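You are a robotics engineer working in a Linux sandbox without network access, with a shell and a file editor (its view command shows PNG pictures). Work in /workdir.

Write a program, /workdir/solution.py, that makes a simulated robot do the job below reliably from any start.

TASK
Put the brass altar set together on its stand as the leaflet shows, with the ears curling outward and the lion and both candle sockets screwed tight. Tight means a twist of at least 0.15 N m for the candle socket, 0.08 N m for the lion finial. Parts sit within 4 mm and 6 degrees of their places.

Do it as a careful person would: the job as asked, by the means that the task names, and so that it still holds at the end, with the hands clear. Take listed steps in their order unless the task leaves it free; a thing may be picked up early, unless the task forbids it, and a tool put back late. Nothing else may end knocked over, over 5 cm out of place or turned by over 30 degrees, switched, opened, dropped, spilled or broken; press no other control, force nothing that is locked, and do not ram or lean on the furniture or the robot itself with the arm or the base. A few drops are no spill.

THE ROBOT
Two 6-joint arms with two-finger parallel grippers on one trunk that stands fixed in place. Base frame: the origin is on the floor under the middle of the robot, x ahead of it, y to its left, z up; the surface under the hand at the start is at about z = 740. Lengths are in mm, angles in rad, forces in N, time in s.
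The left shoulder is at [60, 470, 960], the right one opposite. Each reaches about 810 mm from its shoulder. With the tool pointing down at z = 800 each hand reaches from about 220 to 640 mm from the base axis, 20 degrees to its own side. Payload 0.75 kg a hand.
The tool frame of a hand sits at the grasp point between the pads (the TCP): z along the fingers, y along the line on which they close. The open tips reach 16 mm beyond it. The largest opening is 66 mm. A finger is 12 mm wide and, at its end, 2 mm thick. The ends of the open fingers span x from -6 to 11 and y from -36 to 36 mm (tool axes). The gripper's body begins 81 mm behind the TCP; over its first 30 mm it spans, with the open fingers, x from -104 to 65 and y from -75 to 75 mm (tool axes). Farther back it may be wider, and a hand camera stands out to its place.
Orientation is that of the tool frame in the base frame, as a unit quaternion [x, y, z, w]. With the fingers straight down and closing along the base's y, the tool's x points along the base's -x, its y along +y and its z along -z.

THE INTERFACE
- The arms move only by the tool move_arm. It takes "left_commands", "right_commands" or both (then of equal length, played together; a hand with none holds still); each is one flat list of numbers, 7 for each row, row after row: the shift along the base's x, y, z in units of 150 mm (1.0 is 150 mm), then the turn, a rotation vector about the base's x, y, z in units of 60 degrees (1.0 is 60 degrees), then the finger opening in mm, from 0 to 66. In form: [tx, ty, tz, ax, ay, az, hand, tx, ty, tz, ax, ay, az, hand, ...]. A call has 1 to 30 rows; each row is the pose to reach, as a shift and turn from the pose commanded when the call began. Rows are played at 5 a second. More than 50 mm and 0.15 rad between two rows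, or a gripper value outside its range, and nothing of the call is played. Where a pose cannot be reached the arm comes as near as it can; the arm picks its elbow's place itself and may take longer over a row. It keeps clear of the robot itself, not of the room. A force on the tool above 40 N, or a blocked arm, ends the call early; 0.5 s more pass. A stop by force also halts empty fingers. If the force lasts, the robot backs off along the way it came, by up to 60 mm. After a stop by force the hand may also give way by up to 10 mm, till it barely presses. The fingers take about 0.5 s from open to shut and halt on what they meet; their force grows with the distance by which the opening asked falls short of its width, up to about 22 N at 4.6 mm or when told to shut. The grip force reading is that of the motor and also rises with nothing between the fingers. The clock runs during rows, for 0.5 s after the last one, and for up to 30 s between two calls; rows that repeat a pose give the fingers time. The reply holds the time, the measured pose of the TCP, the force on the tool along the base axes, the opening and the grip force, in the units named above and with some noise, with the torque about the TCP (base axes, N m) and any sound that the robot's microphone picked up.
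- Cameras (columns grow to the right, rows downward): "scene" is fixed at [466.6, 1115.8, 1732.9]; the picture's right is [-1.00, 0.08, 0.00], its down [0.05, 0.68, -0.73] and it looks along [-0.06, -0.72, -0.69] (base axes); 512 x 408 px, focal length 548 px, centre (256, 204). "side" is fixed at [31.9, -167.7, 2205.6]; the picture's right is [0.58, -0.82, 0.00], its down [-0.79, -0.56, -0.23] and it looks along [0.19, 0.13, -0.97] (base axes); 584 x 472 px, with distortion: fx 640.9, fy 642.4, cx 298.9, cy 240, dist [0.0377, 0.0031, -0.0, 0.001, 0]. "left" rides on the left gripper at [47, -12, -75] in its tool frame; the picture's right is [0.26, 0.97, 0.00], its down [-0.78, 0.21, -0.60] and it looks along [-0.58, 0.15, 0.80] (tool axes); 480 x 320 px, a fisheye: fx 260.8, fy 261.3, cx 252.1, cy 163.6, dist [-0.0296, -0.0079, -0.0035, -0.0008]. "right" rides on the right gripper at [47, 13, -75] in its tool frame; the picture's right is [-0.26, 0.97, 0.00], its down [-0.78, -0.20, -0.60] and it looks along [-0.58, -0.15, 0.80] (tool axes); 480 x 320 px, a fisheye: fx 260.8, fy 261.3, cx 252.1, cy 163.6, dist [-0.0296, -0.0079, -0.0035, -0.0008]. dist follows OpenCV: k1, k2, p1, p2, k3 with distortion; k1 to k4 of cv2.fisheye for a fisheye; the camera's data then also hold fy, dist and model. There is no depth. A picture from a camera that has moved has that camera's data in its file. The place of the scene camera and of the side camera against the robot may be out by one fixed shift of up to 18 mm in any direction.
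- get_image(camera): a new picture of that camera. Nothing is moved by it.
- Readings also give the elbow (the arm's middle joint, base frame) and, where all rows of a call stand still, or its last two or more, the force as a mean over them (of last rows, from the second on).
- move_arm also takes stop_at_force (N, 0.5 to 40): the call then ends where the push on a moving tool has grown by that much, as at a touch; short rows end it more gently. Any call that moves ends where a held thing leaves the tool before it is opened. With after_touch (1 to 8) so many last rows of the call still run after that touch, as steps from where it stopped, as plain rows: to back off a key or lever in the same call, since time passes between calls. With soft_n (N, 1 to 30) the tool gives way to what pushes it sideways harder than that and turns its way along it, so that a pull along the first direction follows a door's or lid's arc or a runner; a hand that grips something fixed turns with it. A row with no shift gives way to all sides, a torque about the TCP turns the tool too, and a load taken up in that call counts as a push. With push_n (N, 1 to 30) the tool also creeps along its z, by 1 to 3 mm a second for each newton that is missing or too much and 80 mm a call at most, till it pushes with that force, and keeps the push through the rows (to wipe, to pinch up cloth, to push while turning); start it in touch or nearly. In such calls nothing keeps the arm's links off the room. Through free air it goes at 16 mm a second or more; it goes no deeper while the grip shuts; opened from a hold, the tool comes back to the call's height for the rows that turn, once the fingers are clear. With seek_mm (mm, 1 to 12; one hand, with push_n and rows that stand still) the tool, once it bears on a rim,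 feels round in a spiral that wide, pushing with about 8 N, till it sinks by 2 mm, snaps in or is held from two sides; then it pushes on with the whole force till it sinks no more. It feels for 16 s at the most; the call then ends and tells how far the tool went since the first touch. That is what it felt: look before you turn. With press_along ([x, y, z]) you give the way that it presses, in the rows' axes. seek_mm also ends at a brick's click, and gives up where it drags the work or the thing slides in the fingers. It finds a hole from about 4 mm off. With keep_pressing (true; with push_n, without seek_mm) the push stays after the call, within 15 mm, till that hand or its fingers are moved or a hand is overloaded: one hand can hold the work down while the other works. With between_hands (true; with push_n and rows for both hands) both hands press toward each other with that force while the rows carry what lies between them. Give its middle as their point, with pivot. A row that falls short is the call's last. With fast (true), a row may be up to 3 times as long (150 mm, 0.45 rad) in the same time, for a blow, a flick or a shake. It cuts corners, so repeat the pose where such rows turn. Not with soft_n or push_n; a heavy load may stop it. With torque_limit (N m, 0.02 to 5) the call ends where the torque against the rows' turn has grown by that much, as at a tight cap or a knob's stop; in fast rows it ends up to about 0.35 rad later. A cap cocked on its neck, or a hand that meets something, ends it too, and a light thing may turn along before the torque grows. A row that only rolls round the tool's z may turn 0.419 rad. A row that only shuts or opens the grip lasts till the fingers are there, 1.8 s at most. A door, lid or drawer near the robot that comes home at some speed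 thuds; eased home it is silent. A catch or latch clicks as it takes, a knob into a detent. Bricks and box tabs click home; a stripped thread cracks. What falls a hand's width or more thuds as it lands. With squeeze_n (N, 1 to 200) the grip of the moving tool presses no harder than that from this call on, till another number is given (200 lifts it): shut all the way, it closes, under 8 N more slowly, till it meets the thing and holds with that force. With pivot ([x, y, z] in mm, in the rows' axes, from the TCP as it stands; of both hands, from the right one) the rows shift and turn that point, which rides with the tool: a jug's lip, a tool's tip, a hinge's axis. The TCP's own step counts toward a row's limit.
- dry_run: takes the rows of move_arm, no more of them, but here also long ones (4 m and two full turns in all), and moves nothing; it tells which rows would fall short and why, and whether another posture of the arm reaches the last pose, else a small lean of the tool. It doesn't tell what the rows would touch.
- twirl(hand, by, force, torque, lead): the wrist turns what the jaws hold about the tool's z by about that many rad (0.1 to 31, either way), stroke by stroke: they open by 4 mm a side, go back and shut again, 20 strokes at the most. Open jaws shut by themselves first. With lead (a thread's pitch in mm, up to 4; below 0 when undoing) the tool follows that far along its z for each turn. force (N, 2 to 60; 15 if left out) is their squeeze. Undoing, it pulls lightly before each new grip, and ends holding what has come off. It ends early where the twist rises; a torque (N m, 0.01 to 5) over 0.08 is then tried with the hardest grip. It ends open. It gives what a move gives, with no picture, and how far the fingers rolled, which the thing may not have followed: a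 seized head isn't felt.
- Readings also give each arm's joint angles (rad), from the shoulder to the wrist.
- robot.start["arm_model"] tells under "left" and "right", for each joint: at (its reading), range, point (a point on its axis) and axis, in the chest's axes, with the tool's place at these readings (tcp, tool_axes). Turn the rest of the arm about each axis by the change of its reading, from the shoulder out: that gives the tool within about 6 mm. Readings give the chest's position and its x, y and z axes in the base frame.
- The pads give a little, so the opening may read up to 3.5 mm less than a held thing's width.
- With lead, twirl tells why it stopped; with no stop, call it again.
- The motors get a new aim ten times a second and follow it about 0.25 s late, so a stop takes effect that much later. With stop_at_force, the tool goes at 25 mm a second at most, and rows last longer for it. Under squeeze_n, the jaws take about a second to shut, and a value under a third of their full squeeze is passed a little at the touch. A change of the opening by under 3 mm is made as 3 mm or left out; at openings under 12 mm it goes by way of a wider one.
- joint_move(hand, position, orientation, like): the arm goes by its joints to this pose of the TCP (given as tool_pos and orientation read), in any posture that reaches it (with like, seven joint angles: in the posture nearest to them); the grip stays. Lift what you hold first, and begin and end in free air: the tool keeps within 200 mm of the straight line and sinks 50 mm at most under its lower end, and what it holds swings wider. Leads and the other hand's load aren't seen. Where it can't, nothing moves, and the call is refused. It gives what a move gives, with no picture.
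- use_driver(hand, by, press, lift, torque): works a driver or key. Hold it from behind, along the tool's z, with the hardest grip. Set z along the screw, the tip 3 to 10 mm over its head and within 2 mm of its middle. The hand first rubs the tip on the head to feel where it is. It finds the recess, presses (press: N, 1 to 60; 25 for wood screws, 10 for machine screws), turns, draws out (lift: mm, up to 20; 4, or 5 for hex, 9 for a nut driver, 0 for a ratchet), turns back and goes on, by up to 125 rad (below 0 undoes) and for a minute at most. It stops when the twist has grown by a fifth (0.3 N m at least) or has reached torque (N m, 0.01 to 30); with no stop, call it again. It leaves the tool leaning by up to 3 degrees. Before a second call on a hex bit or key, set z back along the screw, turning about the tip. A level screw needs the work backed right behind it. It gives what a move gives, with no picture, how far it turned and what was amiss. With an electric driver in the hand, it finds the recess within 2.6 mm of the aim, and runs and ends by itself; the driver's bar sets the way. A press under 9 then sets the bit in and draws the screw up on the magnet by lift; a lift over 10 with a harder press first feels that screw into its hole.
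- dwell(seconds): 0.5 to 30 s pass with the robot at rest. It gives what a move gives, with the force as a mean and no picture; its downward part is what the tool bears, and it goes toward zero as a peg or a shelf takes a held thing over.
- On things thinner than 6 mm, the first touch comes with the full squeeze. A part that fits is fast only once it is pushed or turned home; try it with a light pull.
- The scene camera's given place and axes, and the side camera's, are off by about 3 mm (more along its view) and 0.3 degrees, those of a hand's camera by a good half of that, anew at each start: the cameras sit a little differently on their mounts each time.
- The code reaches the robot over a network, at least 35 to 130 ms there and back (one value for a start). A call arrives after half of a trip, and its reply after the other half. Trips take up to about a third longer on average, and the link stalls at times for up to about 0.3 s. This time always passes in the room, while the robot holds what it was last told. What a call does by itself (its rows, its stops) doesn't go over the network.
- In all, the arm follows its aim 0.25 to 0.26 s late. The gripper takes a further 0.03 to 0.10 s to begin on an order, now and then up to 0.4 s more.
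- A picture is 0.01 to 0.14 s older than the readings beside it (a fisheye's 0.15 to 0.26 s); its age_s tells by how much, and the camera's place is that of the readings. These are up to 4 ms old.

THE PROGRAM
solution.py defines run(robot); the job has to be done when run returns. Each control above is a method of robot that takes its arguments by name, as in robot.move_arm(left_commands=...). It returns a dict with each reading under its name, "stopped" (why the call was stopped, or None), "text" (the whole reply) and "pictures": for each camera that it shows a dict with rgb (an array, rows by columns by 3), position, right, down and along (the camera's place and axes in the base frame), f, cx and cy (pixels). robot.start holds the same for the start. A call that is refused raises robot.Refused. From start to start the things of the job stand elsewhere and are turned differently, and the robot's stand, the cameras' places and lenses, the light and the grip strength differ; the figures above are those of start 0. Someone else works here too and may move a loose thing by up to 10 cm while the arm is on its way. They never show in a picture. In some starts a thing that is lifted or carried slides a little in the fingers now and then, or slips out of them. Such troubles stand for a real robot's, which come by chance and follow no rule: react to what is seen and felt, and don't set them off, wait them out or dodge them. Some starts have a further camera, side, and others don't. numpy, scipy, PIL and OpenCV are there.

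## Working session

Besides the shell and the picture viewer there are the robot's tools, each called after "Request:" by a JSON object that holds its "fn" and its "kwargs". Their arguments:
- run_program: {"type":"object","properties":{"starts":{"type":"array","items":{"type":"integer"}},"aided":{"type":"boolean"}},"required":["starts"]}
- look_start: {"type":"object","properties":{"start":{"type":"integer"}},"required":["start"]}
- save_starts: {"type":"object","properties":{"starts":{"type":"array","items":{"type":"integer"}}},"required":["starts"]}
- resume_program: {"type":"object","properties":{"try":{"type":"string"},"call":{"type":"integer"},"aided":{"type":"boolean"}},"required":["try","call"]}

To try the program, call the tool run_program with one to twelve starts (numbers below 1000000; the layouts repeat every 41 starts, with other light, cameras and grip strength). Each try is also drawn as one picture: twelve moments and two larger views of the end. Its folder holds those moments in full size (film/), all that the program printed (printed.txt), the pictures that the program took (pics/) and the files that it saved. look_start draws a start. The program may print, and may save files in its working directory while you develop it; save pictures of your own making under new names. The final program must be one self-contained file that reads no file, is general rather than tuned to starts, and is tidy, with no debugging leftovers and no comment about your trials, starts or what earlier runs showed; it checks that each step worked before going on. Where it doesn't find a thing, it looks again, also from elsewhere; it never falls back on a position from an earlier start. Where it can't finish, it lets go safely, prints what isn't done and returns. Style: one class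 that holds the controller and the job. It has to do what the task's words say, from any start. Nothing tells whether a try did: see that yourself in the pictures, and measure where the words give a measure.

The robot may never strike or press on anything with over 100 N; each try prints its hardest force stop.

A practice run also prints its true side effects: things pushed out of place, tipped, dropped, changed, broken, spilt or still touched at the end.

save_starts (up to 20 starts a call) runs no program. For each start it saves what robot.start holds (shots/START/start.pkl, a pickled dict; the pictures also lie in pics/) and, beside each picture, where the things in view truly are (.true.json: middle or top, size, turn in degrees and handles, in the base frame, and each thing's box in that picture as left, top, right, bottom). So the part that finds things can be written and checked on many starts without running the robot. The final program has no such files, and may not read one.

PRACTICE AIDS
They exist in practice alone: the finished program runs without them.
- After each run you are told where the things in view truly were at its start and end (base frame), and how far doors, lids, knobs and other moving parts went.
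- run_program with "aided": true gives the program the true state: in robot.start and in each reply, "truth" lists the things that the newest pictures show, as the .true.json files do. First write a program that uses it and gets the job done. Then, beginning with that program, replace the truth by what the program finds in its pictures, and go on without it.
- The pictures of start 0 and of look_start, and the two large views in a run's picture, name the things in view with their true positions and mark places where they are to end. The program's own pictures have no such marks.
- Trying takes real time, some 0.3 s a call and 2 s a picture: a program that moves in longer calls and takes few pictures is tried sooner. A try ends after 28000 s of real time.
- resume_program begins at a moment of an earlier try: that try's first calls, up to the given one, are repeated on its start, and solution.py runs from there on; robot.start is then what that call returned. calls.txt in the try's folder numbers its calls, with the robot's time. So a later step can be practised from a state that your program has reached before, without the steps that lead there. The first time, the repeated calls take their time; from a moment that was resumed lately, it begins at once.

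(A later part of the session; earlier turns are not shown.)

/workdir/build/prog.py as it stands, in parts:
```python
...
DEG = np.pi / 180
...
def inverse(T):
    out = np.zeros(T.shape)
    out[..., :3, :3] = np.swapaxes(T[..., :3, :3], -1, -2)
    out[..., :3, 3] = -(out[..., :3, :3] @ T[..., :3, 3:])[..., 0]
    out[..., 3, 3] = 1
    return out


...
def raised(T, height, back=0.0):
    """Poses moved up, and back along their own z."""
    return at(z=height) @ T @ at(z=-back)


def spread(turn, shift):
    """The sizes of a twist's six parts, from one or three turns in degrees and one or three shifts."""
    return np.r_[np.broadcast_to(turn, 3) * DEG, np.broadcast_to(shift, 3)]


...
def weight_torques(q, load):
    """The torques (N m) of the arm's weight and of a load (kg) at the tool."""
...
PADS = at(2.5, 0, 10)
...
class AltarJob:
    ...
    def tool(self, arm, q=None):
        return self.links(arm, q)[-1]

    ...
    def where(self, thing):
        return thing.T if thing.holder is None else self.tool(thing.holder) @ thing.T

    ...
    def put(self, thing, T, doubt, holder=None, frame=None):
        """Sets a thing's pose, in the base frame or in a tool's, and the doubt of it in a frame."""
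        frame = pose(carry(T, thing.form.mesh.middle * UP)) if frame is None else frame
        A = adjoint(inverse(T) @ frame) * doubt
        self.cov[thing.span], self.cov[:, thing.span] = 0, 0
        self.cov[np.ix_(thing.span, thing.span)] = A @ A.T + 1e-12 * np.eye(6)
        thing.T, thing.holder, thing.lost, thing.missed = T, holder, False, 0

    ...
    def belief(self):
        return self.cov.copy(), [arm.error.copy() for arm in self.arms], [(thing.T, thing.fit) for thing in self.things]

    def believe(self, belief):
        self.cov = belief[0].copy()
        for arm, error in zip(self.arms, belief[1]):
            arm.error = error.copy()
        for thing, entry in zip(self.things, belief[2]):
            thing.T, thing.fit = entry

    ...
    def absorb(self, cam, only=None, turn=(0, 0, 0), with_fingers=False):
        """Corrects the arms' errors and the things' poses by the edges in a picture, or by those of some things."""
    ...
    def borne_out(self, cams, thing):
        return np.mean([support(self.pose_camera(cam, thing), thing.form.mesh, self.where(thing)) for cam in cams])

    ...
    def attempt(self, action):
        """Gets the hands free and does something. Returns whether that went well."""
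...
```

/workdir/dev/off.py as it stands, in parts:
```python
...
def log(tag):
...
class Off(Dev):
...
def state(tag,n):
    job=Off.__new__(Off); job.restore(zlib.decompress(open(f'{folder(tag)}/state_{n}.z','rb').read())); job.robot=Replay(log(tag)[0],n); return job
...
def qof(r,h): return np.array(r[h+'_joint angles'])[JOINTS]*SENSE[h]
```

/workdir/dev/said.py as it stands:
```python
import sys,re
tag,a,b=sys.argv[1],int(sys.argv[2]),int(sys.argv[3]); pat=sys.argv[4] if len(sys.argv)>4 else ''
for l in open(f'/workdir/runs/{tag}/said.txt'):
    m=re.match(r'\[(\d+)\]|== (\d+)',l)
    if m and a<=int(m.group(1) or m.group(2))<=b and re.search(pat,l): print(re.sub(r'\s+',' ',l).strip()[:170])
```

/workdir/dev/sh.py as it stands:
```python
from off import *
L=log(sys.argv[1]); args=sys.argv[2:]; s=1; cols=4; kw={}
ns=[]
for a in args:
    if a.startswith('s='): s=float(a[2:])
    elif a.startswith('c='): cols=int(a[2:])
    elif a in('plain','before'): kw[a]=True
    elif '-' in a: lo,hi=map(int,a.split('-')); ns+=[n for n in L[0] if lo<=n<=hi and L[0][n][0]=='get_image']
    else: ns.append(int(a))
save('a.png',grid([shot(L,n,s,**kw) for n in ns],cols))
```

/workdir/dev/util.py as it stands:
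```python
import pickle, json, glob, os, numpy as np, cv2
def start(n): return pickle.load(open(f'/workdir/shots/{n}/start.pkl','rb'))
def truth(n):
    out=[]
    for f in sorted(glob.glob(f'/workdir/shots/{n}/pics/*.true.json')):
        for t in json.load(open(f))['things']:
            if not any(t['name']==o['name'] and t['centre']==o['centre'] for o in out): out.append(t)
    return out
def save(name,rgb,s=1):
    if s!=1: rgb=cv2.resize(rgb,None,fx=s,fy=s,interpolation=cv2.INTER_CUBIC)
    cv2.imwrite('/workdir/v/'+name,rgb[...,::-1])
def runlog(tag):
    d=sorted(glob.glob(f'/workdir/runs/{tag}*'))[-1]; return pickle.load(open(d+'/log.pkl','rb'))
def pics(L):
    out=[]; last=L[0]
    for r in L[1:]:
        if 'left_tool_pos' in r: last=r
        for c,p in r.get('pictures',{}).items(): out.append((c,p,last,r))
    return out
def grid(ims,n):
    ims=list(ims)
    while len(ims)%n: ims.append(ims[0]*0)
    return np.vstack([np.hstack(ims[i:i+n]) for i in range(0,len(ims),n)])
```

```bash
cd /workdir/dev; export OMP_NUM_THREADS=1; python said.py 033_start132 536 566 | cut -c1-170; python - <<'E'
from off import *
calls,seen=log('033_start132')
for n in list(range(544,575))+list(range(617,670,3)):
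    nm,k,r=calls[n]
    f=[x for x in r.get('truth',[]) if x['name']=='candlestick foot' and x['centre'][1]<100]
    if nm=='move_arm' and 'right_commands' in k:
        q=qof(r,'right')
        print(n,len(k['right_commands'])//7,r['right_tool_pos'],(q/DEG).round(1),'tq',weight_torques(q,0.3)[1].round(1),'F',r['right_ft_force'],r['right_finger_gap'],[(x['centre'],x.get('tilt')) for x in f],r['stopped'])
E
python sh.py 033_start132 548-575 s=1 c=3
```

```text
[537] hover [1. 0.88 2.5 ] lean 0.2
[539] hover [-0.68 -1.04 3. ] lean 0.4
[541] hover [ 0.76 -0.16 2.19] lean 0.2
[543] lowered off [ 1.03 -0.81 1.16] lean 0.3 press 0.0 F [ 0.66 -0.47 4.54] proof 0.55
[548] left off [ 0.06 -0.14 -0.14 1.68 0.39 0.21] proof 0.49
== 548 t=1079 cpu=90 foot
[548] leg foot right cost 0.89 pitch 45.0 width 6
[551] near foot 0.74 None moved [ 0.02 -0.01 -0. 0.05 -0.08 0. ]
[553] at 0.8 0.85 off [-0.28 0.28 -0.11 0.46 -1.36 1.67]
[556] gap 5.5 of 6 moved [ 0.01 0.57 -0. ]
[558] held 0.41 in hand [-0.03 0.47 0.02 -2. 0.1 0.68] gap 5.5
[561] SETBACK the right hand was stopped short
== 562 t=1108 cpu=92 foot
[562] leg foot right cost 0.23 pitch 46.0 width 6
[565] SETBACK the right hand was stopped short
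== 566 t=1115 cpu=93 foot
[566] leg foot right cost 0.24 pitch 46.0 width 6
544 30 [198.9, -493.7, 1110.7] [-10.4 -46.6 117.6   0.5  99.1  -0.6] tq 0.3 F [2.1, 1.3, 2.7] 66.0 [([576.0, -287.0, 822.0], 0)] None
545 3 [190.6, -493.4, 1108.4] [-10.9 -48.1 118.5   0.5  99.9  -0.9] tq 0.1 F [0.4, 0.8, 2.1] 66.0 [([576.0, -287.0, 822.0], 0)] None
550 20 [548.5, -276.0, 903.6] [ 35.7  27.8  92.5 -53.5  52.2  95.8] tq 8.4 F [-5.5, -4.4, 1.8] 22.4 [([576.0, -287.0, 822.0], 0)] None
552 11 [571.3, -289.3, 844.2] [ 32.6  35.7  91.5 -58.9  46.  101.3] tq 8.9 F [-5.6, -3.1, 1.1] 22.4 [([576.0, -287.0, 822.0], 0)] None
554 4 [572.0, -289.7, 844.7] [ 32.6  35.9  91.2 -58.9  46.4 101.3] tq 8.9 F [-4.1, -3.3, 1.4] 22.4 [([576.0, -287.0, 822.0], 0)] None
555 3 [571.7, -288.4, 844.6] [ 32.7  35.9  91.2 -58.9  46.4 101.3] tq 8.9 F [-4.8, -2.9, 2.1] 22.4 [([576.0, -287.0, 822.0], 0)] None
556 3 [571.8, -288.0, 844.6] [ 32.8  36.   91.1 -59.   46.4 101.3] tq 8.9 F [-3.1, -3.1, 0.0] 5.5 [([575.0, -288.0, 822.0], 0)] None
557 8 [571.3, -288.1, 879.4] [ 32.8  32.1  90.2 -55.4  49.   96.1] tq 8.8 F [1.1, -0.6, -6.7] 5.5 [([574.0, -287.0, 830.0], 0)] None
559 22 [578.8, 2.4, 902.4] [43.6 49.2 54.3 -8.8 30.5 10.8] tq 11.2 F [-4.1, -6.6, 1.2] 5.5 [([578.0, 4.0, 852.0], 2)] None
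561 6 [584.9, 1.4, 900.4] [43.1 49.4 55.7 -9.6 26.7 11.8] tq 11.2 F [6.8, 6.0, 9.1] 5.5 [([583.0, 3.0, 850.0], 5)] None
562 8 [582.1, 0.5, 916.5] [43.1 48.2 54.1 -7.7 30.7 10.1] tq 11.2 F [-1.1, -0.4, -5.7] 5.5 [([581.0, 2.0, 866.0], 4)] None
563 6 [579.4, 0.5, 901.6] [43.5 48.8 55.7 -9.5 29.  11.9] tq 11.2 F [0.2, -2.4, 6.9] 5.5 [([577.0, 1.0, 852.0], 6)] None
565 6 [582.5, 2.0, 900.9] [ 43.4  49.   56.3 -10.3  26.7  12.7] tq 11.2 F [5.7, 2.9, 11.7] 5.5 [([579.0, 2.0, 851.0], 7)] None
566 8 [580.2, 0.8, 918.0] [43.4 47.7 54.9 -8.6 30.3 10.9] tq 11.1 F [0.3, -0.7, -5.6] 5.5 [([578.0, 1.0, 868.0], 7)] None
567 10 [579.7, -0.4, 902.0] [ 39.5  49.1  55.1  17.9  30.7 -24.4] tq 11.2 F [1.3, 1.3, 9.4] 5.5 [([575.0, 0.0, 852.0], 7)] None
569 6 [583.5, 1.8, 901.3] [ 39.6  49.9  54.2  17.7  29.6 -24.5] tq 11.2 F [-3.7, -5.0, 9.2] 5.6 [([578.0, 2.0, 852.0], 10)] None
570 8 [580.3, 1.9, 920.3] [ 39.7  48.5  52.6  16.   33.3 -22.9] tq 11.2 F [0.1, -0.6, -5.9] 5.5 [([577.0, 1.0, 870.0], 8)] None
571 10 [578.7, 2.6, 900.2] [43.7 49.4 54.7 -9.8 29.8 11.1] tq 11.2 F [5.4, 5.2, 8.9] 5.5 [([574.0, -1.0, 852.0], 12)] None
573 15 [576.4, 0.1, 899.5] [ 43.9  45.5  69.1 -40.1   8.9  43. ] tq 10.8 F [5.1, 4.8, 2.6] 5.6 [([575.0, 0.0, 852.0], 9)] None
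574 8 [575.8, -0.5, 920.1] [ 44.   43.6  68.  -29.5  11.8  32.3] tq 10.8 F [1.8, 1.2, -4.8] 5.5 [([574.0, 0.0, 872.0], 9)] None
617 5 [576.7, 0.4, 883.9] [ 53.8  57.   58.6 -90.7  44.2 108.4] tq 11.2 F [4.1, 5.7, 16.0] 5.5 [([574.0, 3.0, 852.0], 13)] None
626 8 [576.5, 0.5, 876.4] [ 54.   58.3  58.4 -93.5  45.  111.4] tq 11.2 F [-1.2, -3.5, 13.7] 2.7 [([572.0, 3.0, 852.0], 8)] None
632 8 [576.5, 0.6, 874.1] [ 53.9  58.4  58.5 -93.4  44.7 111.5] tq 11.2 F [-2.5, -4.8, 14.7] 2.3 [([570.0, 3.0, 852.0], 6)] None
638 10 [574.9, 0.5, 876.4] [ 52.8  56.1  54.9 -71.   41.7  91.9] tq 11.2 F [-4.1, -5.3, -2.1] 2.0 [([566.0, 2.0, 857.0], 8)] None
644 5 [576.9, 0.9, 871.7] [ 52.5  57.   53.1 -67.9  41.9  87.9] tq 11.3 F [-6.5, -8.7, 3.9] 2.0 [([567.0, 2.0, 853.0], 10)] None
650 15 [436.2, -41.4, 843.4] [ 66.1  60.7  51.  -58.8  86.1 109.7] tq 10.4 F [0.4, 1.1, 0.5] 2.0 [([428.0, -35.0, 826.0], 8)] None
653 7 [438.3, -36.9, 866.4] [ 66.2  59.   49.7 -59.1  87.  108.7] tq 10.5 F [-0.2, 0.4, -6.5] 2.1 [([431.0, -30.0, 849.0], 5)] None
656 5 [423.9, -50.5, 844.0] [ 66.9  55.3  61.4 -59.4  81.7 116.2] tq 10.1 F [-3.0, -8.8, 0.2] 2.1 [([416.0, -43.0, 826.0], 6)] None
659 8 [424.6, -48.6, 844.1] [ 66.9  55.5  61.  -59.3  81.5 116.2] tq 10.1 F [-0.9, -2.8, -1.3] 2.1 [([417.0, -41.0, 826.0], 6)] None
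665 5 [424.6, -49.7, 842.0] [ 66.9  55.7  61.1 -59.6  81.7 116.4] tq 10.1 F [-3.1, -7.0, 3.4] 2.1 [([417.0, -43.0, 825.0], 5)] None
668 11 [399.6, -32.5, 901.6] [ 70.   50.9  58.5 -58.2  87.3 112.2] tq 10.0 F [-0.6, -0.3, -3.5] 22.1 [([411.0, -40.0, 822.0], 0)] None
```

View /workdir/v/a.png

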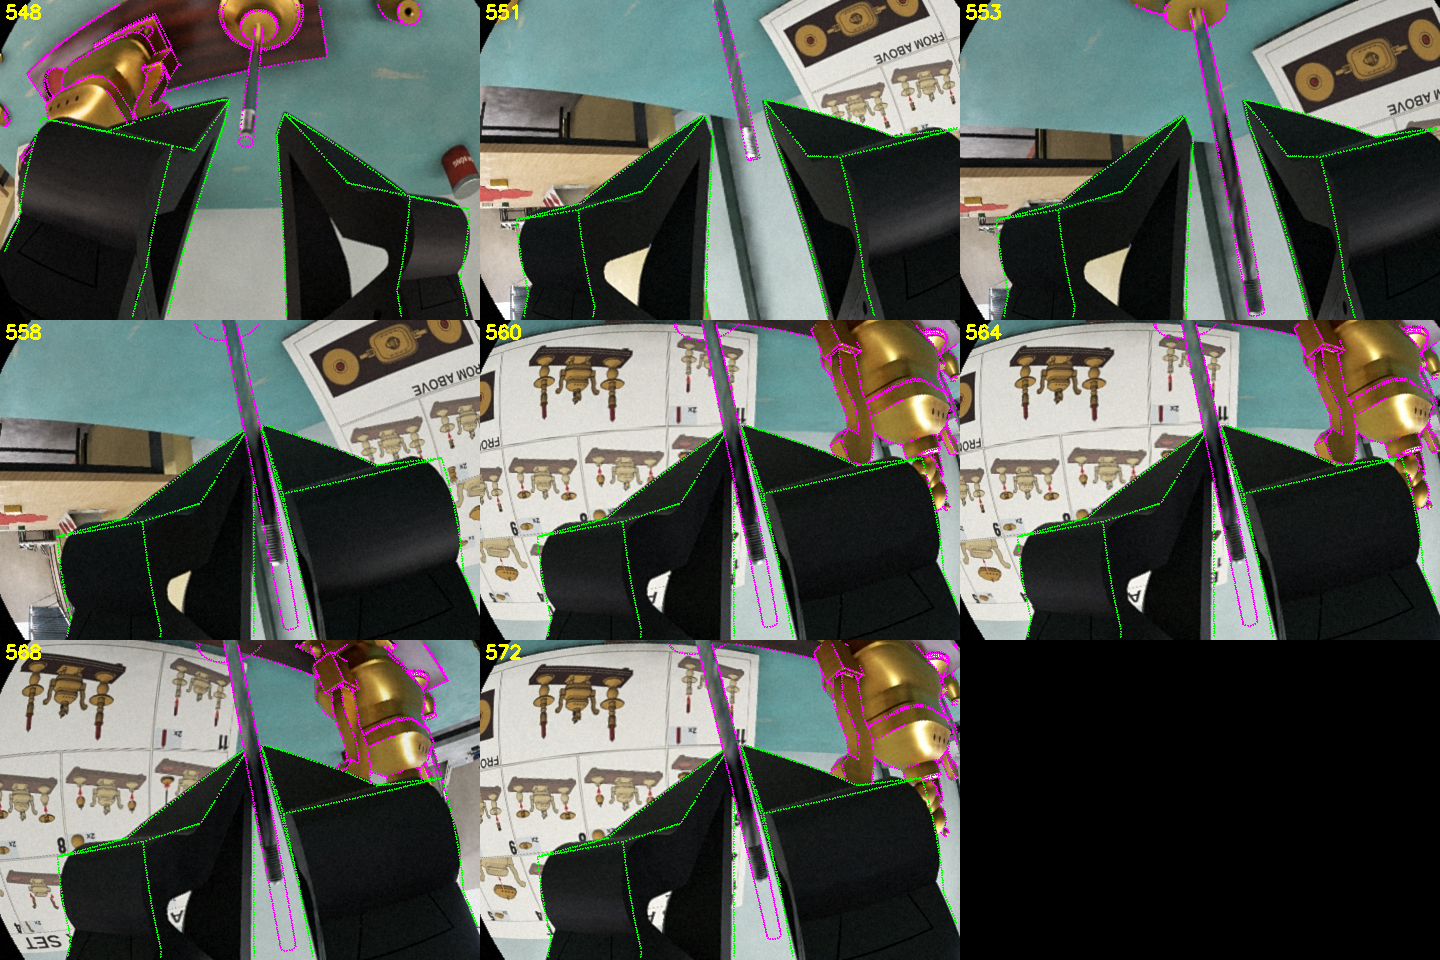

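```bash
cd /workdir/dev; export OMP_NUM_THREADS=1; cat > t7.py <<'E'
from off import *
tag,n0,n1=sys.argv[1],int(sys.argv[2]),int(sys.argv[3])
job=state(tag,n0); job.robot.old=()
class Stop(Exception): pass
orig=Off.follow
def follow(s,cams,thing,reach):
    if thing.holder and reach is not None:
        before=s.belief(); start=thing.T; carrier=s.tool(thing.holder); out=[]
        for h in np.arange(8,-44,-4):
            s.believe(before); s.put(thing,inverse(carrier)@raised(carrier@start,h),np.minimum(0.2*reach,spread(3,1.5)),thing.holder,PADS)
            for cam in cams: s.absorb(cam,[thing])
            out.append(f'{h}:{s.borne_out(cams,thing):.2f}({(s.where(thing)-carrier@start)[2,3]:.0f})')
        s.believe(before); print('   ',s.robot.count,' '.join(out))
    orig(s,cams,thing,reach)
    if s.robot.count>=n1: raise Stop
Off.follow=follow
try:
    while True: job.attempt(job.step)
except Stop: pass
E
python t7.py 033_start132 548 572 2>&1 | cut -c1-260; python t7.py 033_start132 618 637 2>&1 | cut -c1-260;  python t7.py 033_start132 521 543 2>&1 | cut -c1-260 | grep '^    '
```

```text
[548] leg foot right cost 0.89 pitch 45.0 width 6 
[551] near foot 0.74 None moved [ 0.02 -0.01 -0.    0.05 -0.08  0.  ]
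[553] at 0.8 0.85 off [-0.28  0.28 -0.11  0.46 -1.36  1.67]
[556] gap 5.5 of 6 moved [ 0.01  0.57 -0.  ]
    558 8:0.30(8) 4:0.33(4) 0:0.36(0) -4:0.41(-4) -8:0.43(-8) -12:0.46(-12) -16:0.50(-16) -20:0.52(-20) -24:0.51(-26) -28:0.56(-28) -32:0.55(-32) -36:0.57(-36) -40:0.60(-39)
[558] held 0.41 in hand [-0.03  0.47  0.02 -2.    0.1   0.68] gap 5.5
    560 8:0.34(8) 4:0.44(4) 0:0.42(0) -4:0.52(-4) -8:0.55(-8) -12:0.57(-12) -16:0.60(-16) -20:0.65(-20) -24:0.67(-24) -28:0.73(-27) -32:0.70(-32) -36:0.67(-36) -40:0.68(-40)
Setback: the right hand was stopped short.
[561] SETBACK the right hand was stopped short
[562] leg foot right cost 0.23 pitch 46.0 width 6 
    564 8:0.32(8) 4:0.40(4) 0:0.39(0) -4:0.49(-4) -8:0.51(-8) -12:0.57(-12) -16:0.60(-16) -20:0.62(-20) -24:0.64(-24) -28:0.68(-28) -32:0.64(-32) -36:0.63(-36) -40:0.66(-39)
Setback: the right hand was stopped short.
[565] SETBACK the right hand was stopped short
[566] leg foot right cost 0.24 pitch 46.0 width 6 
    568 8:0.28(8) 4:0.32(4) 0:0.37(-0) -4:0.36(-4) -8:0.43(-8) -12:0.46(-12) -16:0.50(-16) -20:0.51(-20) -24:0.54(-24) -28:0.58(-27) -32:0.55(-32) -36:0.51(-36) -40:0.49(-40)
Setback: the right hand was stopped short.
[569] SETBACK the right hand was stopped short
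[570] leg foot right cost 0.23 pitch 46.0 width 6 
    572 8:0.15(8) 4:0.28(5) 0:0.32(1) -4:0.34(-3) -8:0.34(-7) -12:0.42(-11) -16:0.49(-16) -20:0.50(-20) -24:0.45(-24) -28:0.43(-27) -32:0.10(-32) -36:0.08(-36) -40:0.07(-40)
[572] shifted foot -0.1 0.47 [ 0.35 11.68 -0.86  0.28  0.04 -0.02]
[618] leg foot right cost 0.7 pitch 72.0 width 6 
    620 8:0.28(8) 4:0.28(6) 0:0.33(0) -4:0.33(-4) -8:0.36(-8) -12:0.38(-12) -16:0.40(-16) -20:0.40(-20) -24:0.46(-23) -28:0.41(-27) -32:0.38(-32) -36:0.39(-35) -40:0.38(-40)
    625 8:-0.07(8) 4:-0.03(3) 0:0.01(0) -4:0.08(-6) -8:0.09(-7) -12:0.05(-11) -16:0.07(-15) -20:0.02(-20) -24:0.09(-23) -28:0.09(-28) -32:0.03(-30) -36:0.00(-35) -40:0.01(-39)
[625] view 0.26 0.03 307.0 cos 0.69 changed [-0.17  0.01  0.22]
[627] hover [1.09 0.13 8.73] lean 1.1
[629] hover [ 3.92 -0.34  7.67] lean 1.0
[631] hover [ 3.2  -0.14  6.95] lean 1.0
[633] hover [0.46 0.21 5.96] lean 1.0
    635 8:0.38(7) 4:0.42(6) 0:0.47(0) -4:0.50(-4) -8:0.50(-8) -12:0.49(-11) -16:0.49(-15) -20:0.49(-20) -24:0.48(-24) -28:0.47(-27) -32:0.45(-32) -36:0.43(-35) -40:0.39(-40)
[635] shifted foot 0.25 0.49 [ 0.01  0.1  -0.65  5.95 -0.37  0.75]
[635] lowered off [ 7.42 -0.57  4.84] lean 2.0 press 0.0 F [-1.05 -3.55 14.86] proof 0.49
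    637 8:0.23(9) 4:0.26(4) 0:0.26(0) -4:0.27(-4) -8:0.29(-8) -12:0.29(-12) -16:0.29(-16) -20:0.29(-20) -24:0.30(-24) -28:0.30(-28) -32:0.27(-32) -36:0.28(-35) -40:0.27(-39)
[637] shifted foot 0.26 0.51 [-0.11 -9.98  0.45  0.13 -0.07 -0.09]
    528 8:0.54(3) 4:0.57(1) 0:0.58(0) -4:0.55(-1) -8:0.38(-4) -12:0.18(-10) -16:0.12(-14) -20:0.12(-19) -24:0.09(-24) -28:0.08(-28) -32:0.09(-32) -36:0.06(-36) -40:0.06(-40)
    530 8:0.55(3) 4:0.58(1) 0:0.60(0) -4:0.56(-1) -8:0.37(-4) -12:0.25(-10) -16:0.17(-14) -20:0.10(-19) -24:0.09(-24) -28:0.10(-28) -32:0.11(-32) -36:0.11(-36) -40:0.13(-40)
    535 8:0.12(0) 4:0.13(0) 0:0.15(-0) -4:0.13(-1) -8:-0.11(-5) -12:-0.15(-10) -16:-0.15(-14) -20:0.01(-20) -24:0.01(-23) -28:0.04(-28) -32:0.04(-33) -36:0.03(-37) -40:0.08(-41)
    543 8:0.41(4) 4:0.55(2) 0:0.56(1) -4:0.52(-1) -8:0.27(-5) -12:0.25(-11) -16:0.25(-15) -20:0.20(-19) -24:0.19(-24) -28:0.17(-28) -32:0.16(-32) -36:0.14(-36) -40:0.14(-40)
```

```bash
cd /workdir; ls; ls src dev old | head -100; wc -l src/*
```

```text
build
build.py
dev
old
pics
runs
shots
snap
solution.py
src
start0
v
dev:
__pycache__
ba3.py
chk.py
crops.py
design.py
ed.py
endchk.py
events.py
far.py
fell.py
l10.py
l8.py
l9.py
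lf.py
lf2.py
lf3.py
lion_end.py
lion_turn.py
lionyaw.py
lw.py
m_014_start19.pkl
meas.py
off.py
p1.py
p1l.py
p1s.py
p2.py
p3.py
p3s.py
passive.py
pin.pkl
pin.py
plan1.py
plan2.py
s1.py
s2.py
s3.py
s4.py
said.py
seeds.py
sh.py
snap.py
strokes.py
t1.py
t2.py
t3.py
t4.py
t5.py
t6.py
t7.py
thr.py
thr2.py
thr3.py
thr4.py
top.py
top2.py
util.py
why.py
wrap.py
x_lift.py
x_noears.py
x_screw.py
x_screw2.py
x_screw3.py
x_survey.py
x_views.py

old:
dev
prog021.py
prog021b.py
solution032.py
src024
src026
src029
src032
src1
src2
src3
src4
src5

src:
a_geom.py
b_see.py
c_arm.py
d_parts.py
e_job.py
f_plan.py
g_work.py
   238 src/a_geom.py
   162 src/b_see.py
   141 src/c_arm.py
   172 src/d_parts.py
   545 src/e_job.py
   371 src/f_plan.py
   611 src/g_work.py
  2240 total
```

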